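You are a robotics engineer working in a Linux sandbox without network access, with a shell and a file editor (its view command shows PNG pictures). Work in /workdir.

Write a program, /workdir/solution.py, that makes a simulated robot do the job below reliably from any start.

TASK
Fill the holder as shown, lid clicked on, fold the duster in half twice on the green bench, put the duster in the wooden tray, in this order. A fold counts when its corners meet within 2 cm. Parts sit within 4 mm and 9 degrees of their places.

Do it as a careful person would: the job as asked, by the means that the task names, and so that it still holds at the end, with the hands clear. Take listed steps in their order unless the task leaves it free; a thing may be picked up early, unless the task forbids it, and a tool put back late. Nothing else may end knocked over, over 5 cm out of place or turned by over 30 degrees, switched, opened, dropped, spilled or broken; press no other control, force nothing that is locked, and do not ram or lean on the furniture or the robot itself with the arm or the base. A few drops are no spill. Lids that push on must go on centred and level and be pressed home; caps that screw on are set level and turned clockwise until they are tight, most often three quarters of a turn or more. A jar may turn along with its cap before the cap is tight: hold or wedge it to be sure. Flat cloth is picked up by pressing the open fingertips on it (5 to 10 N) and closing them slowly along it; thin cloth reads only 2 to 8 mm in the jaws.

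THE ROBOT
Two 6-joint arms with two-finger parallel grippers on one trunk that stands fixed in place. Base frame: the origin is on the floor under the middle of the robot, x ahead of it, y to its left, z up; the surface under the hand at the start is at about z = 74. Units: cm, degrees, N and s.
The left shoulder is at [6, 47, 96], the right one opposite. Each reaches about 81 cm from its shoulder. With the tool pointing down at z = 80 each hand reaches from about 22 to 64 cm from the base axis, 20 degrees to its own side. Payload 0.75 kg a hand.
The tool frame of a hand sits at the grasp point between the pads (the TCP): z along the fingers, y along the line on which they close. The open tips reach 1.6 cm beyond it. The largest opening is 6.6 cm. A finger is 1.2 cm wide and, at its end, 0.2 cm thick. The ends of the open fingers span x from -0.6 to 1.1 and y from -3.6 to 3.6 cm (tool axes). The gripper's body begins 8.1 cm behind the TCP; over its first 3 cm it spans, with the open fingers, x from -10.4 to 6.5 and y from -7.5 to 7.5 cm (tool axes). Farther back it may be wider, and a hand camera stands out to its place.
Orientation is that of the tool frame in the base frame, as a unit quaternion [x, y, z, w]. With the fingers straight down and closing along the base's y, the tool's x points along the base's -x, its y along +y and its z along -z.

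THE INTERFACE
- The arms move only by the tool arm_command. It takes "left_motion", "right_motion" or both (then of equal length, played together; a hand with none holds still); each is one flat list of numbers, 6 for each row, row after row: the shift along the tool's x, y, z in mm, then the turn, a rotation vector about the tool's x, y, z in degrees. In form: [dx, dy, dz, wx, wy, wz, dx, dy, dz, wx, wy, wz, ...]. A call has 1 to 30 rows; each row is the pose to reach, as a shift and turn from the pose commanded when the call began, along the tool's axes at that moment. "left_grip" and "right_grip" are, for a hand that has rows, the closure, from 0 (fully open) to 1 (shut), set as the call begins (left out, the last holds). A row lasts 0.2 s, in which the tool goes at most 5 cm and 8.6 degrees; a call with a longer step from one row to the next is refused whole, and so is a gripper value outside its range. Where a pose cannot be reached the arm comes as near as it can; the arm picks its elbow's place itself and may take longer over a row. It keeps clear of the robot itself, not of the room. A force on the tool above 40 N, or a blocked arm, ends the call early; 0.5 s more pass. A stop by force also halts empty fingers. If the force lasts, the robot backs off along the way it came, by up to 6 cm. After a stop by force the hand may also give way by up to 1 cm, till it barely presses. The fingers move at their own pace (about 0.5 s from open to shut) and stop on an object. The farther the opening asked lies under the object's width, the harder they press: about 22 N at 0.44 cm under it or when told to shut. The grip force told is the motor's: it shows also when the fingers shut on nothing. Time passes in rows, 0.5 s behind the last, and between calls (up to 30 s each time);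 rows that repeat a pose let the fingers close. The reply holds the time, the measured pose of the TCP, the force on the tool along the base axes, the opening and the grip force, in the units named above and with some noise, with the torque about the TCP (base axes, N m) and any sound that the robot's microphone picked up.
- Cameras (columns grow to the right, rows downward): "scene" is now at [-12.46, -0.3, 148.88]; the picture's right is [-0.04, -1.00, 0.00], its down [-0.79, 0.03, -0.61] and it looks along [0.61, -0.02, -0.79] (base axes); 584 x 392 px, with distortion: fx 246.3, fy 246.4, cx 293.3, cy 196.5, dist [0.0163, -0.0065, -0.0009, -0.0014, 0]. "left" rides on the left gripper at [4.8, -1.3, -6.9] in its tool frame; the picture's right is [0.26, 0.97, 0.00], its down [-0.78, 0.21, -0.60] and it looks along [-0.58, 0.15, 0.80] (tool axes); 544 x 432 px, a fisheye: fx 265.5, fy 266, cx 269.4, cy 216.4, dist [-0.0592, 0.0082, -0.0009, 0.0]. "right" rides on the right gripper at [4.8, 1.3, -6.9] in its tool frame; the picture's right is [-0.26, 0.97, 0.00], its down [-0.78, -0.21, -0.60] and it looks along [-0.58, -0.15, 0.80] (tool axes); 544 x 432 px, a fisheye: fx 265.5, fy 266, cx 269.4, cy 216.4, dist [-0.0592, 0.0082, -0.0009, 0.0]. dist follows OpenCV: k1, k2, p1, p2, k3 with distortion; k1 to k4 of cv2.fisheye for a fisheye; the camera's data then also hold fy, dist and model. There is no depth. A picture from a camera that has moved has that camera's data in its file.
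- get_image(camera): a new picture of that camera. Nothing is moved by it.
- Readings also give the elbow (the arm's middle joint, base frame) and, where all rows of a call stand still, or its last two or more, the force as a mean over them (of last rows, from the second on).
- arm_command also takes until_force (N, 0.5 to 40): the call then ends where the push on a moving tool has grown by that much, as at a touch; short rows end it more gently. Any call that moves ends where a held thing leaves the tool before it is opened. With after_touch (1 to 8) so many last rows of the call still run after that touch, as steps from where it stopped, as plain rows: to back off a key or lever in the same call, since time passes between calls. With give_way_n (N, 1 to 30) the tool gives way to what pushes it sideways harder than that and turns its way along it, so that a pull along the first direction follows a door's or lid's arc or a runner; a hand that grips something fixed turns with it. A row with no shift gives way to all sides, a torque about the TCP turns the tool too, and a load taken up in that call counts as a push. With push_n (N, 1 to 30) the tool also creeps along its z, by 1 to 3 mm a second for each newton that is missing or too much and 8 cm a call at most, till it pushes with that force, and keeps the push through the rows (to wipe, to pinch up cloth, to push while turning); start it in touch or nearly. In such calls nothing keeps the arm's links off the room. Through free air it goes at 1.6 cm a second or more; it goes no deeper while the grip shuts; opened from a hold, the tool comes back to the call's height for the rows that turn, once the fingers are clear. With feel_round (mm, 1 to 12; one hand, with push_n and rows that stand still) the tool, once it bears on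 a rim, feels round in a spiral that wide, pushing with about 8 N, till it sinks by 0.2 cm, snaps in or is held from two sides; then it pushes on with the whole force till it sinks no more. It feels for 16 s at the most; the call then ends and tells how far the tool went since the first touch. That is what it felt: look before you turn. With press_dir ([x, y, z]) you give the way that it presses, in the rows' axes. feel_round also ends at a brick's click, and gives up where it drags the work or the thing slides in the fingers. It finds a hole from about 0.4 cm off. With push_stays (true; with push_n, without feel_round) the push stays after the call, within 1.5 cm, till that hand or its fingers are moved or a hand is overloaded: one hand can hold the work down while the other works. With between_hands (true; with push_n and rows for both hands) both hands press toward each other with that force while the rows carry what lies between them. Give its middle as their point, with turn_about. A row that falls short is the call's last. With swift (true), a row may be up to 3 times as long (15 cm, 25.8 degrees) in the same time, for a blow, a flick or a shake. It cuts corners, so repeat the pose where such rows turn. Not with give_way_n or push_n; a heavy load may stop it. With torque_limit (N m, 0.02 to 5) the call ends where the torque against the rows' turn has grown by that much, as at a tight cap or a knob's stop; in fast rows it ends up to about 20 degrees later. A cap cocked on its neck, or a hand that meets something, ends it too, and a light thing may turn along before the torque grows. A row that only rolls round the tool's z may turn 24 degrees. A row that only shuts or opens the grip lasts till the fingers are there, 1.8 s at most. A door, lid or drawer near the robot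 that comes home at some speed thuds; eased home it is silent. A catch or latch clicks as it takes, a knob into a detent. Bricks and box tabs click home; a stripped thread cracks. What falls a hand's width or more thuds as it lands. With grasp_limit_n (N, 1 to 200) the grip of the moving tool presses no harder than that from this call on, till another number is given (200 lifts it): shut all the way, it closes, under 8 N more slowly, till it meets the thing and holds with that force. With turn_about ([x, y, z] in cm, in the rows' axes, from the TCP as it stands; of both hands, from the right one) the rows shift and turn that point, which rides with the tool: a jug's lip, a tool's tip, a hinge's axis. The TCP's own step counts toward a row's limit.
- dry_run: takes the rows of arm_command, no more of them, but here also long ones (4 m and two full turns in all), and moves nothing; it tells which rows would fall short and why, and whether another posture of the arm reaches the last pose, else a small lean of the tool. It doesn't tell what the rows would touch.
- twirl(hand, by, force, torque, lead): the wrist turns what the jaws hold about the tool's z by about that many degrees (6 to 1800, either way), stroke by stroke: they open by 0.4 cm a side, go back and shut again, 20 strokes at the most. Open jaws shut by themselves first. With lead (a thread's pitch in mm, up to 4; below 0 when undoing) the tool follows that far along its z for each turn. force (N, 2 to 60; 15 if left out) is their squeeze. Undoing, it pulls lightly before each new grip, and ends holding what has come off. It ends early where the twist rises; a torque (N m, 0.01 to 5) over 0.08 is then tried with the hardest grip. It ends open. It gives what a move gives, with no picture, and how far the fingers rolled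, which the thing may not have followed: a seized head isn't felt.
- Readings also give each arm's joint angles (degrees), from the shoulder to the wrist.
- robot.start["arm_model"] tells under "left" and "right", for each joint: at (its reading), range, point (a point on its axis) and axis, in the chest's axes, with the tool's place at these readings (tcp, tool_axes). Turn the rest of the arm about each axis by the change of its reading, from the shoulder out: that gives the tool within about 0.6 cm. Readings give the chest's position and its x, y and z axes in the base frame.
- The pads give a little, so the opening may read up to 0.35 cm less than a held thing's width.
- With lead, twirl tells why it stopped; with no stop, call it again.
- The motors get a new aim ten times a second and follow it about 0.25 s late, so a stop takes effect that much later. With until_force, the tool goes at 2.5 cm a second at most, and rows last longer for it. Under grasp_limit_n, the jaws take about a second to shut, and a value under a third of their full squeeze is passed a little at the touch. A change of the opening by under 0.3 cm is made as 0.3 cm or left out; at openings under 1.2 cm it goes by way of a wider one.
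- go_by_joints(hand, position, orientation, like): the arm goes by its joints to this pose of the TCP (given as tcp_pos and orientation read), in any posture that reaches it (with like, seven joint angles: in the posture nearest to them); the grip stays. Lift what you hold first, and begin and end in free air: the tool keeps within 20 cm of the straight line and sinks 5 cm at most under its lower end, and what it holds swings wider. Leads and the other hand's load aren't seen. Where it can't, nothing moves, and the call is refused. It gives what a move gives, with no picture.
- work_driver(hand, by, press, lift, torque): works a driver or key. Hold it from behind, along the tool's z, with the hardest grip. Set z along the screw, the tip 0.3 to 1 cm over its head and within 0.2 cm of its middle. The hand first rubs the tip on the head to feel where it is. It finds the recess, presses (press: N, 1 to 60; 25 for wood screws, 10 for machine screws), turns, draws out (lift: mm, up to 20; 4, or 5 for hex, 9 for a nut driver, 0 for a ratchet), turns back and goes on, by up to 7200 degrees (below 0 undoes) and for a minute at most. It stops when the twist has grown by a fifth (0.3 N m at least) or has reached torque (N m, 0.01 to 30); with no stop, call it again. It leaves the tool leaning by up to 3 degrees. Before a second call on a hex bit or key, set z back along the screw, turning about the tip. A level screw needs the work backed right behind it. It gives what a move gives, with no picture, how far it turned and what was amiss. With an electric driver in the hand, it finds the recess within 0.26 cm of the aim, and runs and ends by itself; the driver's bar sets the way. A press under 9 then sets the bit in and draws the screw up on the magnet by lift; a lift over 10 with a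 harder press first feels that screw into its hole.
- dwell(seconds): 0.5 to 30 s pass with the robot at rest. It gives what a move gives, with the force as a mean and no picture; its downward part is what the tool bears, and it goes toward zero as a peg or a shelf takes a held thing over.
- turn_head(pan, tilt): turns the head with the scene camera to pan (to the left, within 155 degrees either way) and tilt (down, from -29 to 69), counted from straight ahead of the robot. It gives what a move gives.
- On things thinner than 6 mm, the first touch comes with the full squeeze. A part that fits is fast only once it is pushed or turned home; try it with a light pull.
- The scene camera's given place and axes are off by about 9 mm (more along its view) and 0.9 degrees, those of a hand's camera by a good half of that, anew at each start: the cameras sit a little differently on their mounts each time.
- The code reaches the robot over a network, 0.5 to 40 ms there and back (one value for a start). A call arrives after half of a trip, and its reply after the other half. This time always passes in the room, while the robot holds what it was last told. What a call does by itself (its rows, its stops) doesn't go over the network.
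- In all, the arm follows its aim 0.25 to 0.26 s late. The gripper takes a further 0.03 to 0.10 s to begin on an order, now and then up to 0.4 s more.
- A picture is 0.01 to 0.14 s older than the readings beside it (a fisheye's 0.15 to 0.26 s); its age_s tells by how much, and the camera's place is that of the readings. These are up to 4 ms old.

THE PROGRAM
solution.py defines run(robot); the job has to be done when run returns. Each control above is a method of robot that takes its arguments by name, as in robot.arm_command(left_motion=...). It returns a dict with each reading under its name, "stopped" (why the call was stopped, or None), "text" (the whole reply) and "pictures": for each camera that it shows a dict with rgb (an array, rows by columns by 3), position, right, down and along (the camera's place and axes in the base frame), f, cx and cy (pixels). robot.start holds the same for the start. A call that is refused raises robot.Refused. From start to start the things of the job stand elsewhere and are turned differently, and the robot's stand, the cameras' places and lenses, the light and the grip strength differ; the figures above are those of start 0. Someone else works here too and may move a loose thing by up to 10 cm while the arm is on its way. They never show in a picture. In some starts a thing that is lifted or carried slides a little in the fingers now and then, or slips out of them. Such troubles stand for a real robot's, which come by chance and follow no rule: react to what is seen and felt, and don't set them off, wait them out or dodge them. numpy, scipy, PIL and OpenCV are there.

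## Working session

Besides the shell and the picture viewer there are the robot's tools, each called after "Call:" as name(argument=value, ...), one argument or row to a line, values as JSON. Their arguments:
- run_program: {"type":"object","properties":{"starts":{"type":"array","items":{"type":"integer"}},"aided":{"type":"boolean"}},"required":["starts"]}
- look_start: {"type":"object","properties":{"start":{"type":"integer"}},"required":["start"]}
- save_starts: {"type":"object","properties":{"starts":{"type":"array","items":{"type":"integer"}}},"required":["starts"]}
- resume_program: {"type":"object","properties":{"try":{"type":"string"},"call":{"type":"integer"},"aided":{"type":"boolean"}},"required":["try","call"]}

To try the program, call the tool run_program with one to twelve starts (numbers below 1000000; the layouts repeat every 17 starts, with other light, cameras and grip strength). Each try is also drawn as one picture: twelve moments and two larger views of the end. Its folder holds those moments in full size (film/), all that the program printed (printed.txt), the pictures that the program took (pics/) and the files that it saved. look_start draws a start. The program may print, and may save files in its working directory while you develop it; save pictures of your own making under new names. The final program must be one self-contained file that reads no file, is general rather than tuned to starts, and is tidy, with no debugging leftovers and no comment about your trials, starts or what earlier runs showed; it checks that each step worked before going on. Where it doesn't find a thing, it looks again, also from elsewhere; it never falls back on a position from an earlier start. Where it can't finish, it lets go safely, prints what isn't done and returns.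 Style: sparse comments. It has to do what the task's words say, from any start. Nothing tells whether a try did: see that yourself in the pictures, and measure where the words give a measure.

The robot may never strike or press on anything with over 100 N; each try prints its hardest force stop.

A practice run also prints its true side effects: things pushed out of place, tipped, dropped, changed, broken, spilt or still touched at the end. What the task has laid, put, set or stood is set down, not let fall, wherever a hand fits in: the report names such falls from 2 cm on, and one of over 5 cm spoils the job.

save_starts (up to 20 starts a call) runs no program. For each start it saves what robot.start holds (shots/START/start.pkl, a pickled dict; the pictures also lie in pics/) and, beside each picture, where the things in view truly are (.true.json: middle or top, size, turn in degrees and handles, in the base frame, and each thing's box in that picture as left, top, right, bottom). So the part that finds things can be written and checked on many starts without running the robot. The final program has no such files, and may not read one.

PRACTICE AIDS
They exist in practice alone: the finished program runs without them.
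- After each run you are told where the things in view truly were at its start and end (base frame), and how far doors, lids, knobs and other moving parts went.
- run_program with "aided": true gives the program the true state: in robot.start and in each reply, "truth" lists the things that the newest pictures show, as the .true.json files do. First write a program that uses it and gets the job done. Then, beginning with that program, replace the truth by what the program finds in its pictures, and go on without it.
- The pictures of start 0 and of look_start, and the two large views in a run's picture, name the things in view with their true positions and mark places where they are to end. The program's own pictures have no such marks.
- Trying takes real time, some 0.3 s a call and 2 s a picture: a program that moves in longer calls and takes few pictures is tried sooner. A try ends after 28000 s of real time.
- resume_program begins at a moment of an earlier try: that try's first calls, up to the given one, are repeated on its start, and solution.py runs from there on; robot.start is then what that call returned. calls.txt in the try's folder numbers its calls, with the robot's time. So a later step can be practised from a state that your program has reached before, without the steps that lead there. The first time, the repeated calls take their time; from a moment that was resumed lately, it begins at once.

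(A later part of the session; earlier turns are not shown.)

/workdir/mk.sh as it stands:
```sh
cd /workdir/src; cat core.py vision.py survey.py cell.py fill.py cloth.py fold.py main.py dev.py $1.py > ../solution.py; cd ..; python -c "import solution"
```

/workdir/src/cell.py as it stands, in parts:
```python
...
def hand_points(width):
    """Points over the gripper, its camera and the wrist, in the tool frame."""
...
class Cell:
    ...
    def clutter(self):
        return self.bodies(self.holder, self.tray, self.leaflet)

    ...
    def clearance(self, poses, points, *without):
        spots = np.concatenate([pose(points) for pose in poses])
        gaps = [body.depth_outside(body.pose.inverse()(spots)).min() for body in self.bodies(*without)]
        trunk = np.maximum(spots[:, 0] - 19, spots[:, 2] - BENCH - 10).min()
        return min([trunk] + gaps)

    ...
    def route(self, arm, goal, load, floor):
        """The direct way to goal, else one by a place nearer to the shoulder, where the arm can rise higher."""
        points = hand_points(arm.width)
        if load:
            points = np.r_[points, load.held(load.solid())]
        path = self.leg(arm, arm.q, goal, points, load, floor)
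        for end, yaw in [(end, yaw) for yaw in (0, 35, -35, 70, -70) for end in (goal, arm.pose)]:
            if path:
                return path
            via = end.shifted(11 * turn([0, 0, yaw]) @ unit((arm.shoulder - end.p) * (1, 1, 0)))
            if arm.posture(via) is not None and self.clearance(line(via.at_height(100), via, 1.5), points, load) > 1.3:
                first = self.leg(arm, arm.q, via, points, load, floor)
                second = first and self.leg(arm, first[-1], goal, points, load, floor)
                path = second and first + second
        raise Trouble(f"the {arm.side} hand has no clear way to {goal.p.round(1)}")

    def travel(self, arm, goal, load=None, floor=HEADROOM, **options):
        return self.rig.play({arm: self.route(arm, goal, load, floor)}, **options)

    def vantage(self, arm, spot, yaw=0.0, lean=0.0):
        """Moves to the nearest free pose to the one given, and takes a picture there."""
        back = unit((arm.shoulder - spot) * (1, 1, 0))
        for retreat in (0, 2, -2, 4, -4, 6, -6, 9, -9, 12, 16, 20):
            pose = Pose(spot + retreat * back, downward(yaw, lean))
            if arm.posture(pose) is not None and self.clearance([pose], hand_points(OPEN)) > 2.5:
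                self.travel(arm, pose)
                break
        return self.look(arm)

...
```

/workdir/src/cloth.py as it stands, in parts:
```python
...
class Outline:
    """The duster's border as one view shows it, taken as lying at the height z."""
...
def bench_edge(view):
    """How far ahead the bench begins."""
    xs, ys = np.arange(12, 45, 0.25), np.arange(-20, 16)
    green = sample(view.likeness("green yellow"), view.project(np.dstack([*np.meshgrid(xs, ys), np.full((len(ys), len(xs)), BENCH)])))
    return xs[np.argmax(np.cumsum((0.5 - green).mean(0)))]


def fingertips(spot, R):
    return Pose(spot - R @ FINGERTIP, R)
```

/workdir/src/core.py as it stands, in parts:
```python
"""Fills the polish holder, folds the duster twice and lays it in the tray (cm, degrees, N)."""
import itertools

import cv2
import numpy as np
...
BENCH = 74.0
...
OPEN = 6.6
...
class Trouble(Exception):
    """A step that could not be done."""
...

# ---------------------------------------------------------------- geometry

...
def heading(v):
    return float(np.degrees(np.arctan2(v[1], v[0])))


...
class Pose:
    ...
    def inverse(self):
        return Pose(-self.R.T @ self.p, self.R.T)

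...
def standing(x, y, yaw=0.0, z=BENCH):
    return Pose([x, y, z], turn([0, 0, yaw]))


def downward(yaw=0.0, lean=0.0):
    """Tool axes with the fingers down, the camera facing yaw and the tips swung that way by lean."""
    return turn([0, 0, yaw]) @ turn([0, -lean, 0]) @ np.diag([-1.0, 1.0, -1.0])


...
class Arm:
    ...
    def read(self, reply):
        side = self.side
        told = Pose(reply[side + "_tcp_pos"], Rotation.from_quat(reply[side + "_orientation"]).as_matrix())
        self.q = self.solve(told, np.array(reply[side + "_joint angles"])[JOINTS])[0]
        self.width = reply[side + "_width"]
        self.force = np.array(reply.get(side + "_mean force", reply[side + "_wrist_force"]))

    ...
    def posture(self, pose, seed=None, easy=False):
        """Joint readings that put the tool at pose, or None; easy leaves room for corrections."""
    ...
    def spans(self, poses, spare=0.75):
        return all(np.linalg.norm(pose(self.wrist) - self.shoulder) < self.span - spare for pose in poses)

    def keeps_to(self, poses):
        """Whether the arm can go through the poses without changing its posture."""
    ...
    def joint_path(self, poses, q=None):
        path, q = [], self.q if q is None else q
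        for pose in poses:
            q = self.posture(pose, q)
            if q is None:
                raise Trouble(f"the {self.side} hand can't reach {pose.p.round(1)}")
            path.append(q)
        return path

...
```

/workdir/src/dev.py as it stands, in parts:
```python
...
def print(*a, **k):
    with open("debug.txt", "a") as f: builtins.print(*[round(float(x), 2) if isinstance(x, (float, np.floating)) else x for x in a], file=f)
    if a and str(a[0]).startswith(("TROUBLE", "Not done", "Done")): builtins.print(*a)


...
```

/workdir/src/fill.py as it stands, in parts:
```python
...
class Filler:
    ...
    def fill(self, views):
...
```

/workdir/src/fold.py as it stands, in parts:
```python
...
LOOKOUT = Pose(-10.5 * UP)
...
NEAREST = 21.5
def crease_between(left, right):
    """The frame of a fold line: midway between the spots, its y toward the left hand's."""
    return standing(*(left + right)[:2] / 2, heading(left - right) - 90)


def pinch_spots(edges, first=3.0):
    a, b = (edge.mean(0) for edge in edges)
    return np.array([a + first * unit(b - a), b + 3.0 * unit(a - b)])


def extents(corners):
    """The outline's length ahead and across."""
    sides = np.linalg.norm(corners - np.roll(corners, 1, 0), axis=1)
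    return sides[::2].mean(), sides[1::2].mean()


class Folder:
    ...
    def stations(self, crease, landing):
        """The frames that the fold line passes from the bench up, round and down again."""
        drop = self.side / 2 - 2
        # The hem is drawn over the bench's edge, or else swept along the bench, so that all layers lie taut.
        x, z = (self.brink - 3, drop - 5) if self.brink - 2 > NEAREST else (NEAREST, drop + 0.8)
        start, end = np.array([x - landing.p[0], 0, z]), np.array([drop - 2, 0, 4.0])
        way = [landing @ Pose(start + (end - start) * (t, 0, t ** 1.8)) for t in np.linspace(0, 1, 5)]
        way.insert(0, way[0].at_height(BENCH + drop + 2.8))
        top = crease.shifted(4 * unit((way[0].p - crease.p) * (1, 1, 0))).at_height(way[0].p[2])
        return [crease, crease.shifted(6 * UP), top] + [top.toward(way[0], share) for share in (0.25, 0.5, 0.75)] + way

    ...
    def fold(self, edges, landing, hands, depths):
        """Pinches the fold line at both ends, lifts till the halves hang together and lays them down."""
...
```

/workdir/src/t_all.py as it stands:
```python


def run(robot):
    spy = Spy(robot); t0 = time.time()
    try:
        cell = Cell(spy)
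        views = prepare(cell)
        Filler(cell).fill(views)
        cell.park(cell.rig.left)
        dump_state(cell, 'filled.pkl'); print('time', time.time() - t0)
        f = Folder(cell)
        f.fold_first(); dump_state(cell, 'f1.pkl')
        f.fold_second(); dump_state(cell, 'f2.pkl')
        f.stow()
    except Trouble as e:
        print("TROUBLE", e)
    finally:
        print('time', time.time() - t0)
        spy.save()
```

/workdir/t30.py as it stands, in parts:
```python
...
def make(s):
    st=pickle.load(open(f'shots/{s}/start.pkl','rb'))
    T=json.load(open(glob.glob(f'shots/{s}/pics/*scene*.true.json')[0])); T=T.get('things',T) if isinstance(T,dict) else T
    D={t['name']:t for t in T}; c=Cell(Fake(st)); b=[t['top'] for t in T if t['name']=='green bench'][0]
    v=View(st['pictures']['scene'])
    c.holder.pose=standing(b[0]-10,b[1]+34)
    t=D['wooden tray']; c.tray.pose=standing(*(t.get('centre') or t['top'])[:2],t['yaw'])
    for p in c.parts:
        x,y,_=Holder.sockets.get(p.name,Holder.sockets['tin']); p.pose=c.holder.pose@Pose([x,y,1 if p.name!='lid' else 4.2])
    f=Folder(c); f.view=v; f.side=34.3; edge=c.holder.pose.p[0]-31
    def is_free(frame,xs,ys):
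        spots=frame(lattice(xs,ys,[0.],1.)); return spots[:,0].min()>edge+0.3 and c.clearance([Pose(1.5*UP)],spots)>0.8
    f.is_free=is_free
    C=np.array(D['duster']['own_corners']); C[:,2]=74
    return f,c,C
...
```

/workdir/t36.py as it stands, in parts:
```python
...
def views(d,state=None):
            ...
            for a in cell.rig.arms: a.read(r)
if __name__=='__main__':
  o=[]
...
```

```bash
cd /workdir && cat src/vision.py | head -330
```

```text
# ---------------------------------------------------------------- pictures

# Ranges of log(red/green), log(green/blue) and log(green), each counted from the bench's own colour.
COLOURS = {
    "green": ((-0.2, 0.07), (-0.12, 0.12), (-0.8, 0.5)),
    "yellow": ((0.12, 0.5), (0.27, 3.0), (-0.3, 2.0)),
    "sheen": ((0.2, 0.3), (0.25, 0.5), (0.2, 2.0)),
    "red": ((0.4, 3.0), (-0.25, 0.08), (-2.0, 0.6)),
    "walnut": ((0.22, 0.5), (-0.08, 0.1), (-0.65, 0.2)),
    "umber": ((0.2, 0.6), (-0.1, 0.22), (-3.0, -0.6)),
    "amber": ((0.45, 1.0), (0.22, 1.5), (-1.3, 0.2)),
    "cream": ((0.11, 0.32), (-0.03, 0.26), (-0.4, 2.0)),
    "straw": ((0.18, 0.4), (0.2, 0.48), (-0.6, 2.0)),
    "beech": ((0.3, 0.56), (0.1, 0.32), (-1.1, 0.7)),
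    "black": ((0.0, 0.26), (-0.22, 0.12), (-3.0, -0.85)),
    "grey": ((0.04, 0.2), (-0.26, -0.08), (-1.3, 0.3)),
    "paper": ((0.06, 0.32), (-0.3, -0.03), (0.25, 2.0)),
}

# The finger on the +y side with the jaws shut: corners of its sections, from the tip to the carriage.
FINGER = [((-0.19, 0.78), (0.0, 0.23), TIP), ((-1.45, 1.5), (0.33, 1.85), -1.8), ((-2.15, 1.9), (0.52, 2.55), -3.75),
          ((-2.5, 2.75), (0.6, 2.7), -4.7), ((-2.6, 2.9), (0.6, 2.7), -5.3), ((-2.1, 2.2), (0.6, 2.7), -6.6)]
FINGER_LINES = [((-0.19, -0.01, TIP), (-1.8, 0.43, -2.8), (0, 1, 0)),
                ((0.77, 0.23, TIP), (1.68, 2.11, -2.8), (-0.5, -1, 0)),
                ((-0.15, -0.01, TIP), (0.8, -0.01, TIP), (0, 0, -1))]


def sample(image, pixels, how=cv2.INTER_LINEAR):
    flat = np.asarray(pixels, np.float32).reshape(-1, 2)
    grid = np.zeros((len(flat) // 512 + 1, 512, 2), np.float32)
    grid.reshape(-1, 2)[:len(flat)] = flat
    values = cv2.remap(image, grid, None, how).reshape(-1, *image.shape[2:])
    return values[:len(flat)].reshape(pixels.shape[:-1] + image.shape[2:])


class View:
    """One picture, with its lens, its colours and the pixels that the hand leaves free."""

    def __init__(self, picture, arm=None):
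        self.lens = picture
        self.told = self.pose = camera_pose(picture)
        self.arm = arm
        rgb = np.ascontiguousarray(picture["rgb"], np.uint8)
        lab = cv2.cvtColor(rgb.astype(np.float32) / 255, cv2.COLOR_RGB2LAB)
        self.lab = cv2.GaussianBlur(lab * np.float32([1.5, 1.5, 1.5]), (0, 0), 0.6)
        logs = np.log(cv2.GaussianBlur(rgb.astype(np.float32), (0, 0), 0.7) + 12)
        self.tones = np.dstack([logs[..., 0] - logs[..., 1], logs[..., 1] - logs[..., 2], logs[..., 1]])
        self.maps = {}
        self.lit = np.ones(rgb.shape[:2], np.uint8)
        if arm:
            self.width, self.q = arm.width, arm.q
            rows, columns = np.indices(self.lit.shape)
            radius = np.hypot(columns - picture["cx"], rows - picture["cy"])
            rim = np.percentile(radius[rgb.max(2) > 45], 99.5)
            self.lit = (radius < rim).astype(np.uint8)
        self.free = self.lit
        self.refresh()
        self.tones -= self.bench_tone()

    def refresh(self):
        if not self.arm:
            return
        self.tool = self.arm.forward(self.q + self.arm.offsets)
        self.pose = self.tool @ self.arm.eye
        hidden = np.zeros_like(self.lit)
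        for side in (-1, 1):
            rings = [np.array([[x, side * (y + self.width / 2), z] for x in xs for y in ys]) for xs, ys, z in FINGER]
            for a, b in zip(rings, rings[1:]):
                for s in np.arange(4) / 4:
                    piece = np.r_[a + s * (b - a), a + (s + 0.25) * (b - a)]
                    cv2.fillConvexPoly(hidden, cv2.convexHull(self.project(self.tool(piece)).astype(np.int32)), 1)
        self.free = self.lit & (1 - cv2.dilate(hidden, np.ones((7, 7), np.uint8)))

    def bench_tone(self):
        spots = np.mgrid[25:95:0.7, -65:65:0.7, BENCH:BENCH + 1].reshape(3, -1).T
        pixels = self.project(spots)
        tones = sample(self.tones, pixels[self.sees(pixels)])
        if len(tones) < 50:
            tones = self.tones[self.free > 0]
        unlike = tones[:, 0] + np.maximum(0, np.abs(tones[:, 1] - 0.17) - 0.15) + np.maximum(0, 4.2 - tones[:, 2])
        tone = np.median(tones[unlike <= np.percentile(unlike, 12)], 0)
        for _ in range(4):
            near = (np.abs(tones - tone) < (0.07, 0.07, 0.5)).all(1)
            tone = np.median(tones[near], 0) if near.any() else tone
        return tone

    def project(self, points):
        x, y, z = np.moveaxis((points - self.pose.p) @ self.pose.R, -1, 0)
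        k = self.lens["dist"]
        if self.lens["model"] == "fisheye":
            radius = np.hypot(x, y) + 1e-9
            angle = np.minimum(np.arctan2(radius, z), 1.8)
            a2 = angle * angle
            gain = angle * (1 + a2 * (k[0] + a2 * (k[1] + a2 * (k[2] + a2 * k[3])))) / radius
            x, y = x * gain, y * gain
        else:
            z = np.maximum(z, 0.5 * np.hypot(x, y))
            x, y = x / z, y / z
            r2 = x * x + y * y
            gain = 1 + r2 * (k[0] + r2 * k[1])
            x, y = (x * gain + 2 * k[2] * x * y + k[3] * (r2 + 2 * x * x),
                    y * gain + 2 * k[3] * x * y + k[2] * (r2 + 2 * y * y))
        return np.stack([x * self.lens["f"] + self.lens["cx"], y * self.lens["fy"] + self.lens["cy"]], -1)

    def on_plane(self, points, z):
        """Where the lines of sight through the points meet the level z."""
        rays = points - self.pose.p
        return self.pose.p + rays * (z - self.pose.p[2]) / rays[..., 2:]

    def sees(self, pixels):
        return sample(self.free, pixels, cv2.INTER_NEAREST) > 0

    def likeness(self, colours):
        """How well each pixel fits one of the colours named, from 0 to 1."""
        if colours not in self.maps:
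            fits = []
            for name in colours.split():
                low, high = np.float32(COLOURS[name]).T
                beyond = np.maximum(0, np.maximum(low - self.tones, self.tones - high)) / np.float32([0.045, 0.05, 0.15])
                fits.append(np.exp(-(beyond ** 2).sum(2)))
            self.maps[colours] = np.max(fits, 0)
        return self.maps[colours]


# ---------------------------------------------------------------- shapes

class Body:
    """A rigid thing. Its surface is given as points, its edges as points with the face beside them."""

    symmetry = halo = last_seen = None
    channels = (1.0, 1.0, 1.0)

    def __init__(self, name):
        self.name = name
        self.pose = None
        self.skin_rows, self.edge_rows, self.colours = [], [], []

    def colour_index(self, colours):
        if colours not in self.colours:
            self.colours.append(colours)
        return self.colours.index(colours)

    def add_skin(self, points, normals, colours):
        index = np.full(len(points), self.colour_index(colours))
        self.skin_rows.append(np.c_[points, np.broadcast_to(normals, points.shape), index])

    def add_edge(self, points, tangents, inward, normals, colours):
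        vectors = [np.broadcast_to(v, points.shape) for v in (tangents, inward, normals)]
        self.edge_rows.append(np.column_stack([points, *vectors, np.full(len(points), self.colour_index(colours))]))

    def add_border(self, corners, normal, colours, spacing, sign=1):
        """Straight edges round a face, or with sign -1 round a hole in it."""
        corners = np.array(corners, float)
        for a, b in zip(corners, np.roll(corners, -1, 0)):
            n = max(2, int(np.linalg.norm(b - a) / spacing))
            inward = unit(np.cross(normal, b - a))
            inward *= sign * np.sign(inward @ (corners.mean(0) - a))
            self.add_edge(a + np.outer((np.arange(n) + 1) / (n + 1), b - a), unit(b - a), inward, normal, colours)

    def add_block(self, half_x, half_y, height, top, sides, spacing):
        foot = np.array([[half_x, half_y, 0], [-half_x, half_y, 0], [-half_x, -half_y, 0], [half_x, -half_y, 0]])
        self.add_border(foot + height * UP, UP, top, spacing)
        for a, b in zip(foot, np.roll(foot, -1, 0)) if sides else ():
            self.add_border([a, b, b + height * UP, a + height * UP], unit(a + b), sides, spacing)

    def finish(self):
        self.skin, self.edges = np.vstack(self.skin_rows), np.vstack(self.edge_rows)

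    def contour(self, eye):
        """The edges seen from eye, in the body's own frame."""
        facing = (unit(eye - self.edges[:, :3]) * self.edges[:, 9:12]).sum(1)
        return self.edges[facing > 0.12]

    def surround(self, R, rays):
        """Points just outside the outline, where the bench is expected to show."""
        if self.halo is not None:
            return self.halo @ R.T
        axis = R[:, 2]
        across = unit(np.cross(axis, rays))[:, None]
        ahead = unit(np.cross(rays, across[:, 0]))[:, None]
        levels = np.linspace(0, self.height, 5)[:, None] * axis
        wide = 1.2 * self.radius + 0.5
        long = wide * np.abs(rays @ axis)[:, None, None] + 0.5
        return np.concatenate([levels + wide * across, levels - wide * across,
                               levels[-1] + long * ahead, levels[0] - long * ahead], 1)

    def depth_outside(self, points):
        """Roughly how far points in the body's own frame lie outside it."""
        across = np.abs(points[..., :2]) - self.half
        along = np.abs(points[..., 2] - self.height / 2) - self.height / 2
        beyond = np.concatenate([across, along[..., None]], -1)
        return np.linalg.norm(np.maximum(beyond, 0), axis=-1) + np.minimum(beyond.max(-1), 0)

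    def solid(self):
        """Points all through the body."""
        r = self.radius
        points = np.mgrid[-r:r:7j, -r:r:7j, 0:self.height:9j].reshape(3, -1).T
        return points[self.depth_outside(points) < 0.25]

    def hides(self, points, eye):
        rays = points[:, None] + unit(eye - points)[:, None] * (0.2 + 16 * np.linspace(0, 1, 36)[:, None] ** 1.6)
        return (self.depth_outside(self.pose.inverse()(rays)) < -0.04).any(1)


def ring(n):
    angles = (np.arange(n) + 0.5) * 2 * np.pi / n
    out = np.c_[np.cos(angles), np.sin(angles), np.zeros(n)]
    return out, np.cross(UP, out)


class Turned(Body):
    """A round thing, from its profile: rows of radius, height and the colours up to the next row."""

    def __init__(self, name, profile):
        super().__init__(name)
        self.radii, self.levels = np.array([row[:2] for row in profile], float).T
        self.radius, self.height = self.radii.max(), self.levels.max()
        self.bands = []
        for i, (r0, z0, colours) in enumerate(profile[:-1]):
            if not colours:
                continue
            r1, z1 = profile[i + 1][:2]
            length = np.hypot(r1 - r0, z1 - z0)
            dr, dz = (r1 - r0) / length, (z1 - z0) / length
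            self.bands.append((r0, z0, dr, dz, length, self.colour_index(colours)))
            for r, z, sign, neighbour in ((r0, z0, 1, profile[i - 1]), (r1, z1, -1, profile[i + 1])):
                if r > 0 and neighbour[2] != colours:
                    out, along = ring(int(12 + 14 * r))
                    self.add_edge(r * out + z * UP, along, sign * (dr * out + dz * UP), dz * out - dr * UP, colours)
            n = int(np.ceil(length / 1.0))
            for s in (np.arange(n) + 0.5) * length / n:
                out = ring(int(4 + 4 * (r0 + s * dr)))[0]
                self.add_skin((r0 + s * dr) * out + (z0 + s * dz) * UP, dz * out - dr * UP, colours)
        self.finish()

    def contour(self, eye):
        rows = [super().contour(eye)]
        for r0, z0, dr, dz, length, index in self.bands:
            cosine = (r0 + dr * (eye[2] - z0) / (dz + 1e-9)) / np.hypot(*eye[:2])
            if abs(cosine) > 0.92 or length < 0.6:
                continue
            s = np.arange(0.2, length - 0.1, 0.3)[:, None]
            for angle in np.arctan2(eye[1], eye[0]) + np.array([-1, 1]) * np.arccos(cosine):
                out = np.array([np.cos(angle), np.sin(angle), 0])
                normal, along = dz * out - dr * UP, dr * out + dz * UP
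                rest = np.tile(np.r_[along, -normal, normal, index], (len(s), 1))
                rows.append(np.c_[r0 * out + z0 * UP + s * along, rest])
        return np.vstack(rows)

    def depth_outside(self, points):
        z = points[..., 2]
        across = np.hypot(points[..., 0], points[..., 1]) - np.interp(z, self.levels[:-1], self.radii[:-1])
        along = np.abs(z - self.height / 2) - self.height / 2
        return np.hypot(np.maximum(across, 0), np.maximum(along, 0)) + np.minimum(np.maximum(across, along), 0)


class Eased(Body):
    """A square block with rounded edges, given by their centre lines; only its outline is sharp enough to fit."""

    symmetry = 90

    def add_rounds(self, points, tangent, faces, colours):
        for yaw in range(0, 360, 90):
            R = turn([0, 0, yaw])
            self.add_edge(np.array(points) @ R.T, R @ tangent, R @ faces[0], R @ faces[1], colours)

    def contour(self, eye):
        rows = self.edges
        ray = unit(eye - rows[:, :3])
        outline = (ray * rows[:, 6:9]).sum(1) * (ray * rows[:, 9:12]).sum(1) < 0
        rows, out = rows[outline], unit(np.cross(rows[:, 3:6], ray))[outline]
        out *= np.sign((out * (rows[:, 6:9] + rows[:, 9:12])).sum(1))[:, None]
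        points = rows[:, :3] - self.depth_outside(rows[:, :3])[:, None] * out
        return np.c_[points, rows[:, 3:6], -out, out, rows[:, 12]]


class Stick(Eased):
    half, radius, height = (0.8, 0.8), 0.8, 6.2

    def __init__(self, name, colours):
        super().__init__(name)
        self.add_rounds([[0.62, 0.62, z] for z in np.arange(0.4, 5.9, 0.25)], UP, (AHEAD, LEFT), colours)
        for z, face in ((0.18, -UP), (6.02, UP)):
            self.add_rounds([[0.62, y, z] for y in np.linspace(-0.5, 0.5, 7)], LEFT, (AHEAD, face), colours)
        side = np.array([[0.8, y, z] for y in (-0.35, 0.35) for z in np.arange(0.6, 6, 1.0)])
        for yaw in range(0, 360, 90):
            self.add_skin(side @ turn([0, 0, yaw]).T, turn([0, 0, yaw]) @ AHEAD, colours)
        self.add_skin(0.45 * ring(4)[0] + self.height * UP, UP, colours)
        self.finish()


class Holder(Body):
    """The block's +y end has the tin's socket; its +x side is the far one in the leaflet."""

    symmetry, half, height = 360, (4.0, 11.5), 2.38
    sockets = {"tin": (0, 7.6, 2.7), "bottle": (0, 0.8, 1.9), "brush": (0, -4.6, 1.5),
               "pale stick": (-2.1, -9.4, 0.9), "dark stick": (2.1, -9.4, 0.9)}

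    def __init__(self):
        super().__init__("holder")
        self.add_block(*self.half, self.height, "walnut", None, 0.4)
        top = np.mgrid[-3.3:3.4:1.1, -10.8:10.9:1.2, self.height:self.height + 1].reshape(3, -1).T
        for name, (x, y, r) in self.sockets.items():
            centre = np.array([x, y, self.height])
            if "stick" in name:
                self.add_border(centre + r * 2 ** 0.5 * ring(4)[0], UP, "walnut", 0.25, -1)
            else:
                out, along = ring(int(12 + 14 * r))
                self.add_edge(centre + r * out, along, out, UP, "walnut")
            self.add_skin(centre + 0.5 * r * ring(10)[0], UP, "umber walnut" if r > 2 else "umber")
            top = top[np.linalg.norm(top - centre, axis=1) > r + 0.4]
        self.add_skin(top, UP, "walnut")
        self.finish()
        self.halo = halo(4.9, 12.4, self.height)


class Tray(Eased):
    half, height, floor = (12.5, 12.5), 3.0, 0.5
    channels = (0.0, 1.3, 0.0)

    def __init__(self):
        super().__init__("tray")
        for x, z, face in ((12.22, 2.7, UP), (11.93, 0.54, -UP)):
            self.add_rounds([[x, y, z] for y in np.linspace(-10.5, 10.5, 31)], LEFT, (AHEAD, face), "beech walnut umber")
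        self.add_skin(np.mgrid[-11.5:11.6:2.3, -11.5:11.6:2.3, 2.5:3].reshape(3, -1).T, UP, "beech umber walnut")
        self.finish()
        self.halo = halo(14.0, 14.0, 1.5)
```

```bash
cd /workdir && cat > t42.py <<'E'
import sys,time,pickle
from t36 import *
solution.print=lambda *a,**k:None
def mk(d):
    for n,c,m,r,cell in views(d):
        last=(n,c,m,cell)
        if c=='scene': v=m()
    f=Folder(cell); f.view=v; f.brink=bench_edge(v); o=Outline(v,cell.clutter()); f.side=np.mean(extents(o.corners))+0.4
    return f,cell,o
if __name__=='__main__':
    f,cell,o=mk('runs/054_start0')
    print(f.brink,f.side,o.corners)
    half=f.side/2
    l=standing(29.5,-5)
    near,far=[l([[dx,half,0],[dx,-half,0]]) for dx in (0.5,half)]
    spots=pinch_spots([near,far],0.5)
    cr=crease_between(*spots)
    fr=f.stations(cr,standing(30,-5))
    for x in fr: print(x.p,heading(x.R[:,0]))
    for arm,spot,yaw in zip(f.arms,cr.inverse()(spots),(-90,90)):
        for lean in (25,32,18,0,-10):
            tool=fingertips(spot,downward(yaw,lean))
            poses=[fr[0]@tool@LOOKOUT]+[x@tool for x in fr]
            print(arm.side,lean,np.array([cell.clearance([p],f.hand) for p in poses]),arm.spans(poses),arm.keeps_to(poses))
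E
python t42.py
```

```text
23.75 34.15692973520809 [[ 31.5   14.25  74.  ]
 [ 31.   -19.5   74.  ]
 [ 65.   -20.25  74.  ]
 [ 65.25  13.25  74.  ]]
[37.04 -5.   74.  ] 90.0
[37.04 -5.   80.  ] 90.0
[33.04 -5.   91.88] 90.0
[29.97 -5.   91.88] 67.5
[26.89 -5.   91.88] 45.00000000000001
[23.82 -5.   91.88] 22.500000000000014
[20.75 -5.   91.88] 0.0
[20.75 -5.   84.08] 0.0
[26.33 -5.   83.58] 0.0
[31.91 -5.   82.33] 0.0
[37.5  -5.   80.46] 0.0
[43.08 -5.   78.  ] 0.0
left 25 [ 3.72  2.38  2.39  7.68  7.68  7.68  7.68  7.68 -0.12  3.01  5.59 10.8  12.14] True True
left 32 [ 2.17  1.13  1.87  7.62  7.62  7.62  7.62  7.62 -0.18  2.84  5.21 10.8  11.15] True True
left 18 [ 5.02  3.05  3.05  7.73  7.73  7.73  7.73  7.73 -0.07  3.05  6.16 10.8  13.17] True True
left 0 [ 8.75  5.3   5.3   7.88  7.88  7.88  7.88  7.88  0.08  3.26  7.08 10.8  12.28] True True
left -10 [ 9.47  6.83  6.83  7.85  7.79  7.79  7.79  7.79 -0.01  3.25  6.59 10.8  12.  ] False False
right 25 [10.21 11.41 12.21 17.27 15.23 10.09  7.68  7.68 -0.12  3.01  5.59  8.32  5.97] False False
right 32 [ 9.06 10.63 10.81 16.35 15.68 10.23  7.62  7.62 -0.18  2.84  5.21  7.17  4.75] False False
right 18 [11.4  11.55 12.42 18.07 14.54  9.95  7.73  7.73 -0.07  3.05  6.16  9.32  7.15] False False
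right 0 [13.48 10.82 12.78 17.63 13.21  9.62  7.88  7.88  0.08  3.26  7.08  9.45  9.45] True True
right -10 [ 9.92  9.55 10.59 16.57 12.48  9.46  7.79  7.79 -0.01  3.25  6.59  9.49  9.67] True True
```

View /workdir/start0/pics/000_scene.png

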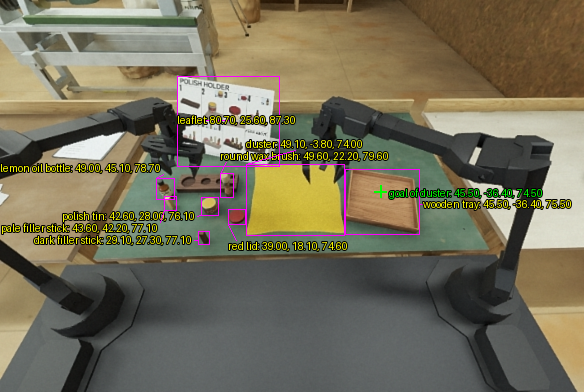

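```bash
cd /workdir && ls runs/054_start12 runs/054_start12/film | head -40; cat runs/054_start12/debug.txt | cut -c1-220
```

```text
runs/054_start12:
calls.txt
debug.txt
f1.pkl
f2.pkl
filled.pkl
film
film.png
log.pkl
pics
printed.txt
solution.py

runs/054_start12/film:
00_0s.png
01_15s.png
02_42s.png
03_60s.png
04_94s.png
05_110s.png
06_137s.png
07_154s.png
08_183s.png
09_211s.png
10_262s.png
11_270s.png
holder 0.59 0.98 [50.47 30.99 74.01]
tray 0.57 1.0 [ 51.87 -44.52  75.42]
leaflet 0.73 1.0 [72.52 24.24 75.66]
right 8 [ 0.88  0.02 -0.02 -2.52  1.28 -2.66] [0.4 0.5 0.8 0.6 0.3 1.2 0.7 0.9 2.1 1.5]
left 7 [ 1.87 -0.2  -0.03 -2.6  -2.18 -4.85] [0.4 0.4 0.8 0.6 0.2 1.2 0.7 0.9 2.2 1.5 0.9 0.5 0.7 1.1 1.2 0.9 1.4]
time 102.23
42 outline [[23.5, 17.0], [22.2, -17.2], [56.2, -19.0], [57.8, 14.8]] area 1197 ext 34.2 34.0
    true [[23.2,17.5],[22.2,-16.9],[56.4,-18.5],[57.2,15.8]] top 74.2 w 6.59 6.59 pairs 34.2 all 49.0
landings [array([29.5, -5.5]), array([29.5, -4. ]), array([31. , -5.5])]
plan [0. 0. 0.] [29.5 -5.5 74. ] [(-92, 0), (88, 0)]
  left ends [23.25 14.08 57.87 12.68] 34.65 rim [40.66 15.68]
  right ends [ 56.63 -16.33  22.14 -14.93] 34.52 rim [ 39.26 -18.67]
   bear 0 [ 0.1  -0.01  0.36] tilt 0.18 F [-0.4   1.12  9.91]
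   bear 1 [0.12 0.12 0.23] tilt -0.18 F [0.59 0.   8.35]
56 pinched [[25.2,17.4],[24.5,-17.0],[54.4,-18.3],[55.0,16.0]] top 75.7 w 0.49 0.19 pairs 29.9 all 46.1
59 hanging [[20.5,12.7,76.9],[21.1,-21.6,76.8],[21.9,-22.5,76.8],[21.2,11.7,77.0]] top 93.7 w 0.19 0.19 pairs 1.2 all 35.2
66 outline [[28.8, 12.0], [29.5, -22.8], [47.0, -22.8], [46.0, 11.5]] area 625 ext 17.4 34.5
    true [[28.6,12.9],[29.2,-21.6,74.2],[29.7,-22.4],[29.0,11.9]] top 75.5 w 3.29 3.29 pairs 1.1 all 35.3
plan -1 [29.12 -5.   74.  ] [(-1, 25), (-1, 0)]
  left ends [ 30.87 -22.86  31.39  12.73] 35.6 rim [28.34 -5.02]
  band [0.3  0.04] [1.26 1.6 ]
  right ends [ 40.25  11.87  39.75 -22.63] 34.51 rim [45.5  -5.46]
   bear 0 [ 0.1 -0.   0.4] tilt 0.05 F [-0.9   0.68 10.  ]
   bear 0 [0.02 0.07 0.29] tilt 0.16 F [-1.86 -1.47  8.05]
86 pinched [[28.3,10.6,74.2],[29.2,-19.5,74.2],[29.4,-20.4],[28.6,9.8]] top 77.0 w 0.22 0.27 pairs 0.9 all 31.0
91 hanging [[22.2,3.3,76.9],[18.4,1.3,77.7],[19.8,1.8,76.7],[21.7,2.8,76.6]] top 94.0 w 0.19 0.16 pairs 1.8 all 4.4
98 outline [[27.2, 2.0], [27.8, -14.0], [46.2, -14.0], [45.2, 2.8]] area 327 ext 18.3 16.4
    true [[29.6,3.0],[27.6,2.4,74.2],[27.5,3.0],[28.9,1.8]] top 78.4 w 3.29 3.27 pairs 1.4 all 2.1
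corner [ 46.25 -14.    74.  ] [ 41.88 -12.88  74.  ] [(92, 0)]
108 horn [[30.0,2.4],[28.1,1.4,74.2],[27.9,2.0],[29.3,1.1]] top 76.7 w 3.29 0.32 pairs 1.5 all 2.1
111 towed [[43.2,-36.1,74.6],[41.5,-36.9,74.8],[41.2,-36.3,74.6],[42.3,-37.3,74.6]] top 77.5 w 3.29 0.3 pairs 1.5 all 2.0
117 outline [[42.8, -36.5], [40.8, -53.0], [56.8, -54.5], [59.8, -39.2]] area 302 ext 16.6 16.1
    true [[43.1,-35.7,74.6],[41.5,-36.4,74.8],[41.1,-35.8,74.6],[42.2,-36.9,74.6]] top 77.3 w 3.29 2.4 pairs 1.5 all 2.0
in tray [[-9.1, 7.6], [-9.2, -9.0], [6.8, -8.7], [8.1, 6.8]]
time 426.91
```

```bash
cd /workdir && python - <<'E'
import re
p='src/cell.py'; s=open(p).read()
s=s.replace("trunk = np.maximum(spots[:, 0] - 19, spots[:, 2] - BENCH - 10).min()","trunk = np.maximum(spots[:, 0] - 19, spots[:, 2] - BENCH - 7.5).min()")
s=s.replace("""            if arm.posture(pose) is not None and self.clearance([pose], hand_points(OPEN)) > 2.5:
                self.travel(arm, pose)
                break
""","""            if arm.spans([pose], 1.5) and arm.posture(pose) is not None and self.clearance([pose], hand_points(OPEN)) > 2.5:
                with suppress(NoWay):
                    self.travel(arm, pose)
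                    break
""")
s=s.replace("""raise Trouble(f"the {arm.side} hand has no clear way""","""raise NoWay(f"the {arm.side} hand has no clear way""")
open(p,'w').write(s)
p='src/core.py'; s=open(p).read()
s=s.replace("import itertools\n","import itertools\nfrom contextlib import suppress\n")
s=s.replace('''# ---------------------------------------------------------------- geometry''','''class NoWay(Setback):
    """A move that the arm can't make; nothing has been moved."""


# ---------------------------------------------------------------- geometry''',1)
s=s.replace("""raise Trouble(f"the {self.side} hand can't reach""","""raise NoWay(f"the {self.side} hand can't reach""")
open(p,'w').write(s)
p='src/fold.py'; s=open(p).read()
s=s.replace("x, z = (self.brink - 3, drop - 5) if self.brink - 2 > NEAREST else (NEAREST, drop + 0.8)","x, z = (self.brink - 2.5, drop - 5) if self.brink - 1.5 > NEAREST else (NEAREST, drop + 0.8)")
open(p,'w').write(s)
p='src/t_all.py'; s=open(p).read()
s=s.replace("        Filler(cell).fill(views)\n","""        try: Filler(cell).fill(views)
        except Trouble as e: print("TROUBLE", e)
""")
open(p,'w').write(s)
E
sed -i 's/f=Folder(c); f.view=v; f.side=34.3; edge=c.holder.pose.p\[0\]-31/f=Folder(c); f.view=v; f.side=34.3; edge=c.holder.pose.p[0]-31; f.brink=max(edge,21.75)/' t30.py
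sh mk.sh t_all; (python t30.py 0 1 2 3 4 5 6 7 8 > /tmp/a.txt &  python t30.py 9 10 11 12 13 14 15 16 > /tmp/b.txt; wait); cat /tmp/a.txt /tmp/b.txt
```

```text
0 [55. 31.] shift [0. 0.] land [29.5 -2.5] [(-90, 0), (90, 0)] | horn -1 [30. -5.] [(0, 25), (0, 0)] tow [(90, 0)] -15 5s
1 [60. 26.] shift [0. 0.] land [32.5 -5.5] [(91, -10), (91, 0)] | horn -1 [33. -5.] [(0, 25), (0, 0)] tow [(90, 0)] 2 3s
2 [60. 26.] shift [-3.  0.] land [32.5 -5.5] [(-89, 18), (91, 0)] | horn -1 [33. -5.] [(0, 25), (0, 0)] tow [(90, 0)] -80 3s
3 [50. 36.] shift [0. 0.] land [29.5 -4. ] [(-84, 0), (96, 0)] | horn -1 [30. -5.] [(0, 25), (0, 0)] tow [(90, 0)] -75 5s
4 [55. 31.] shift [0. 0.] land [29.5 -5.5] [(-92, 0), (88, 0)] | horn -1 [30. -5.] [(0, 25), (0, 0)] tow [(90, 0)] -4 5s
5 [60. 16.] shift [0. 0.] land [32.5 -5.5] [(-91, 38), (89, 0)] | horn -1 [33. -5.] [(0, 25), (0, 0)] tow [(90, 0)] -7 4s
6 [55. 31.] shift [0. 0.] land [29.5 -5.5] [(-93, 0), (87, 0)] | horn -1 [30. -5.] [(0, 25), (0, 0)] tow [(90, 0)] -63 5s
7 [55. 21.] shift [0. 0.] land [29.5 -5.5] [(-96, 10), (84, 0)] | horn -1 [30. -5.] [(0, 25), (0, 0)] tow [(90, 0)] -83 5s
8 [55. 31.] shift [0. 0.] land [29.5 -5.5] [(-91, 0), (89, 0)] | horn -1 [30. -5.] [(0, 25), (0, 0)] tow [(90, 0)] -63 5s
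9 [55. 31.] shift [0. 0.] land [29.5 -5.5] [(-86, 0), (94, 0)] | horn -1 [30. -5.] [(0, 25), (0, 0)] tow [(90, 0)] 15 5s
10 [55. 21.] shift [0. 0.] land [29.5 -5.5] [(86, -10), (86, 0)] | horn -1 [30. -5.] [(0, 25), (0, 0)] tow [(90, 0)] 1 5s
11 [55. 36.] shift [0. 0.] land [29.5 -5.5] [(-91, 0), (89, 0)] | horn -1 [30. -5.] [(0, 25), (0, 0)] tow [(90, 0)] -67 5s
12 [50. 31.] shift [0. 0.] land [29.5 -5.5] [(-92, 0), (88, 0)] | horn -1 [30. -5.] [(0, 25), (0, 0)] tow [(90, 0)] -6 5s
13 [55. 41.] shift [0. 0.] land [29.5 -1. ] [(-93, 0), (87, 0)] | horn -1 [30. -5.] [(0, 32), (0, 10)] tow [(90, 0)] 12 16s
14 [55. 31.] shift [0. 0.] land [29.5 -4. ] [(-91, 0), (89, 0)] | horn -1 [30. -5.] [(0, 25), (0, 0)] tow [(90, 0)] -78 5s
15 [60. 26.] shift [0. 0.] land [32.5 -5.5] [(-92, 10), (88, 0)] | horn -1 [33. -5.] [(0, 25), (0, 0)] tow [(90, 0)] -72 3s
16 [55. 26.] shift [0. 0.] land [29.5 -5.5] [(-90, 0), (90, 0)] | horn -1 [30. -5.] [(0, 25), (0, 0)] tow [(90, 0)] -9 5s
```

```bash
cd /workdir && sed -n 330,530p src/vision.py; cat t25.py; ls runs | grep 024
```

```text
class Leaflet(Body):
    """An A3 card that leans back; its frame lies in the middle of its foot."""

    slope, height = np.array([0.451, 0.0, 0.892]), 26.6

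    def __init__(self):
        super().__init__("leaflet")
        normal, side = np.array([-0.892, 0.0, 0.451]), np.array([0.0, 1.0, 0.0])
        corners = [21 * side, -21 * side, 29.7 * self.slope - 21 * side, 29.7 * self.slope + 21 * side]
        self.add_border(corners, normal, "paper", 1.0)
        self.add_skin(np.array([s * self.slope + y * side for s in (1, 2, 9, 16, 28) for y in range(-20, 21, 2)]), normal, "paper")
        self.finish()
        self.halo = np.array([[-1.5, y, 0] for y in range(-20, 21, 2)] + [[x, y, 0] for x in range(0, 12) for y in (-23, 23)])

    def depth_outside(self, points):
        x, y, z = np.moveaxis(points, -1, 0)
        return np.max([0.451 * z - 0.892 * x, np.abs(y) - 21, z - self.height], 0)


def halo(half_x, half_y, z):
    """Points just outside a block, where the bench is expected to show."""
    xs, ys = np.arange(-half_x, half_x, 1.0), np.arange(-half_y, half_y, 1.0)
    return np.array([[s * x, s * half_y, z] for x in xs for s in (-1, 1)] + [[s * half_x, s * y, z] for y in ys for s in (-1, 1)])


class Fingers(Body):
    """The outline of both fingers, in the tool frame."""

    def __init__(self, width):
        super().__init__("fingers")
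        for side in (-1, 1):
            for a, b, inward in FINGER_LINES:
                a, b = (np.array([x, side * (y + width / 2), z]) for x, y, z in (a, b))
                n = int(5 * np.linalg.norm(b - a))
                points = a + np.outer((np.arange(n) + 1) / (n + 1), b - a)
                self.add_edge(points, unit(b - a), np.multiply(inward, (1, side, 1)), UP, "black grey")
        self.edges = np.vstack(self.edge_rows)

    def contour(self, eye):
        return self.edges


def make_parts():
    return [
        Turned("tin", [(2.6, 0, None), (2.6, 1.27, "red beech"), (2.6, 2.9, None), (2.6, 4.05, None),
                       (2.35, 4.2, "yellow"), (0, 4.2, None)]),
        Turned("lid", [(2.85, -0.05, "red"), (2.85, 1.04, None), (2.75, 1.2, "red walnut"), (0, 1.2, None)]),
        Turned("bottle", [(1.8, 0.15, "umber black amber"), (1.8, 1.95, "cream"), (1.8, 5.22, "amber"),
                          (1.8, 6.0, "amber"), (0.85, 7.5, None), (1.02, 7.8, "black"), (1.02, 9.35, None),
                          (1.0, 9.4, "grey black"), (0, 9.4, None)]),
        Turned("brush", [(1.38, 0.2, "beech umber"), (1.4, 2.35, "beech umber"), (0.84, 5.05, "beech umber"),
                         (1.11, 6.58, None), (1.11, 8.22, "cream straw"), (1.39, 11.2, "cream"), (0, 11.2, None)]),
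        Stick("dark stick", "umber walnut"),
        Stick("pale stick", "straw cream"),
    ]


# ---------------------------------------------------------------- finding and fitting

def appearance(body, R, places, views, others=()):
    """For each place: how well the body shows there, turned by R (1 at best), and how much of it is in view."""
    points, normals, index = body.skin[:, :3] @ R.T, body.skin[:, 3:6] @ R.T, body.skin[:, 6]
    gains, weights = np.zeros(len(places)), np.zeros(len(places))
    for view in views:
        free = view.free & (1 - covered(view, others))
        ray = unit(view.pose.p - places - points.mean(0))
        facing = np.maximum(ray @ normals.T - 0.1, 0)
        pixels = view.project(places[:, None] + points)
        weight = facing * sample(free, pixels, cv2.INTER_NEAREST) / (facing.sum(1)[:, None] + 1e-6)
        fit = np.zeros(weight.shape)
        for i, colours in enumerate(body.colours):
            fit[:, index == i] = sample(view.likeness(colours), pixels[:, index == i])
        share = weight.sum(1)
        pixels = view.project(places[:, None] + body.surround(R, ray))
        around = sample(free, pixels, cv2.INTER_NEAREST)
        clutter = (around * (1 - sample(view.likeness("green"), pixels))).sum(1)
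        gains += (weight * (2 * fit - 1)).sum(1) - 0.7 * share * (clutter + 0.5) / (around.sum(1) + 1)
        weights += share
    return gains / (weights + 0.15 * len(views) ** 0.5), weights


def covered(view, bodies):
    mask = np.zeros_like(view.free)
    for body in bodies:
        points = body.pose(np.r_[body.skin[:, :3], body.edges[:, :3]])
        cv2.fillConvexPoly(mask, cv2.convexHull(view.project(points).astype(np.int32)), 1)
    return mask


def search(body, views, xs, ys, turns, z=BENCH, others=()):
    """The best score and pose of the body on a grid of places, for any of the rotations given."""
    places = np.array([[x, y, z] for x in xs for y in ys])
    best = (-np.inf, None)
    for R in turns:
        scores = appearance(body, R, places, views, others)[0]
        if scores.max() > best[0]:
            best = (scores.max(), Pose(places[scores.argmax()], R))
    return best


def spun(body, pose, yaw):
    """The pose turned about the upright through the body's middle."""
    middle = body.height / 2 * UP
    R = turn([0, 0, yaw]) @ pose.R
    return Pose(pose(middle) - R @ middle, R)


def search_near(body, views, pose, reach, step, yaws=(0,), others=()):
    offsets = np.arange(-reach, reach + step / 2, step)
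    found = [search(body, views, p.p[0] + offsets, p.p[1] + offsets, [p.R], p.p[2], others)
             for p in (spun(body, pose, yaw) for yaw in yaws)]
    return max(found, key=lambda pair: pair[0])


def best_fit(fits):
    return max(fits, key=lambda fit: fit.merit)


def match_edges(body, pose, view, reach, others):
    """Pairs the body's visible edge points with the picture's edges within reach pixels."""
    rows = body.contour(pose.inverse()(view.pose.p))
    points = pose(rows[:, :3])
    pixels = view.project(points)
    own = isinstance(body, Fingers)
    keep = sample(view.lit if own else view.free, pixels, cv2.INTER_NEAREST) > 0
    for other in others:
        keep[keep] = ~other.hides(points[keep], view.pose.p)
    if isinstance(body, Turned):
        before, body.pose = body.pose, pose
        keep[keep] = ~body.hides(points[keep], view.pose.p)
        body.pose = before
    rows, points, pixels = rows[keep], points[keep], pixels[keep]
    along = unit(view.project(points + 0.01 * rows[:, 3:6] @ pose.R.T) - pixels)
    across = np.c_[-along[:, 1], along[:, 0]]
    across *= np.sign((across * (view.project(points + 0.01 * rows[:, 6:9] @ pose.R.T) - pixels)).sum(1))[:, None]
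    steps = np.arange(-reach - 1.0, reach + 1.1, 0.5)
    track = pixels[:, None] + across[:, None] * steps[:, None]
    profile = sum(sample(view.lab, track + k * along[:, None]) for k in (-1.2, 0, 1.2)) / 3
    slope = np.linalg.norm((profile[:, 2:] - profile[:, :-2]) * body.channels, axis=2)
    steps, track = steps[1:-1], track[:, 1:-1]
    fit = np.zeros(slope.shape)
    for i, colours in enumerate(body.colours):
        mine = rows[:, 12] == i
        fit[mine] = sample(view.likeness(colours), track[mine] + 2 * across[mine, None])
    peak = np.zeros(slope.shape, bool)
    peak[:, 1:-1] = (slope[:, 1:-1] >= slope[:, :-2]) & (slope[:, 1:-1] > slope[:, 2:])
    peak &= sample(view.lit if own else view.free, track, cv2.INTER_NEAREST) > 0
    merit = peak * (slope > 3) * np.sqrt(slope) * (0.25 + fit) * np.exp(-0.5 * (steps / reach) ** 2)
    n, i = np.arange(len(rows)), np.clip(merit.argmax(1), 1, len(steps) - 2)
    a, b, c = slope[n, i - 1], slope[n, i], slope[n, i + 1]
    found = merit[n, i] > 0
    offset = steps[i] + 0.25 * (a - c) / np.minimum(a - 2 * b + c, -1e-6)
    weight = np.minimum(b / 10, 1) * (0.3 + 0.7 * fit[n, i])
    return rows[found, :3], (pixels + across * offset[:, None])[found], across[found], weight[found], len(rows)


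class Fit:
    """A body's pose fitted to the edges in views; spread is how far it may stray (cm and degrees)."""

    def __init__(self, body, views, guess, spread, reaches=(6, 4, 2.5, 2), others=(), pivot=(0, 0, 0), start=None):
        stiffness = np.diag(1 / np.square(spread))
        pose = start or guess
        nearest = min(np.linalg.norm(pose(body.edges[:, :3].mean(0)) - view.pose.p) for view in views)
        zoom = 1.0 if isinstance(body, Fingers) else np.clip(14 / nearest, 1.0, 1.6)
        for reach in zoom * np.array(reaches):
            matches = [match_edges(body, pose, view, reach, others) for view in views]
            for _ in range(4):
                J, misses, weights = self.equations(pose, pivot, views, matches)
                scale = max(0.5, reach / 4)
                weights = weights / (1 + (misses / scale) ** 2) / (2.5 * scale) ** 2
                self.information = J.T @ (J * weights[:, None])
                strayed = np.r_[pose(pivot) - guess(pivot), turn_of(pose.R @ guess.R.T)]
                x = -np.linalg.solve(self.information + stiffness, J.T @ (weights * misses) + stiffness @ strayed)
                R = turn(x[3:]) @ pose.R
                pose = Pose(pose(pivot) + x[:3] - R @ pivot, R)
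        self.pose = pose
        self.expected = sum(match[4] for match in matches)
        self.support = (np.abs(misses) < zoom).sum() / max(self.expected, 25)
        self.merit = (1 / (1 + (2 * misses / zoom) ** 2)).sum() / max(self.expected, 25)
        self.doubt = np.sqrt(np.diag(np.linalg.inv(self.information + stiffness)))

    @staticmethod
    def equations(pose, pivot, views, matches):
        blocks = []
        for view, (local, pixels, across, weight, _) in zip(views, matches):
            points = pose(local)
            now = view.project(points)
            slope = np.column_stack([((view.project(points + 1e-3 * e) - now) * across).sum(1) / 1e-3 for e in np.eye(3)])
            spin = np.radians(np.cross(points - pose(pivot), slope))
            blocks.append(np.c_[slope, spin, ((now - pixels) * across).sum(1), weight])
        table = np.vstack(blocks)
        return table[:, :6], table[:, 6], table[:, 7]
import os; os.environ['MODS']='core vision survey cell fill cloth'
from lib import *
import lib,builtins
lib.print=lambda *a,**k:None
from multiprocessing import Pool
def build(d):
    """replays the calibration run with the present code, without planning"""
    r=Replay(d); cell=Cell(r); cell.take_stock(); L,R=cell.rig.arms
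    ns=[n+1 for n in range(r.n,len(r.log)) if r.log[n][0]=='get_image']
    rs=[n for n in ns if r.log[n-1][1]['camera']=='right']; ls=[n for n in ns if r.log[n-1][1]['camera']=='left']
    views={}; sup=[]
    for group,body in ((rs[:6],cell.tray),(ls[:6],cell.holder),(rs[6:],cell.holder),(ls[6:],cell.tray)):
        for i,n in enumerate(group):
            v=views[n]=view_at(cell,n); f=cell.survey.sight(v,body,rough=i<3)
            sup.append(f.support if f else 0)
            if f: cell.survey.solve()
    for v in views.values(): v.refresh()
    return cell,[views[n] for n in ls[:6]],view_at(cell,ns[-1]),sup
def one(d):
    s=int(d.split('start')[1]); T=truth(s); cell,views,head,sup=build(d)
    b=T['green bench_top']['top']; t=T.get('wooden tray_top') or T.get('wooden tray')
    out='%d holder %s %.2f'%(s,cell.holder.pose.p[:2]-[b[0]-10,b[1]+34],wrap(heading(cell.holder.pose.R[:,0]),180))
    if t: out+=' tray %s'%(cell.tray.pose.p[:2]-(t.get('top') or t['centre'])[:2])
    out+=' sizes %s lost %s'%(cell.survey.sizes.round(0).astype(int),[i for i,x in enumerate(sup) if x==0])
    e=(Outline(head).corners-T['duster']['own_corners'])[:,:2]
    out+=' cloth %s max %.1f'%(e.mean(0),np.abs(e-e.mean(0)).max())
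    if 'parts' in sys.argv:
        f=Filler(cell); f.find_parts(views)
        out+='\n     '+' '.join('%s:%s'%(p.name[:4],'NONE' if p.pose is None else '%.1f'%np.linalg.norm(p.pose(p.height/2*UP)-T[NAMES[p.name]]['centre'])) for p in cell.parts if NAMES[p.name] in T)
    return out
if __name__=='__main__':
    import glob
    with Pool(2) as P:
        for o in P.imap(one,sorted(glob.glob('runs/024_*'))): builtins.print(o)
024_start18
024_start19
024_start21
024_start23
024_start25
024_start26
024_start27
024_start28
024_start30
024_start31
024_start32
024_start33
```

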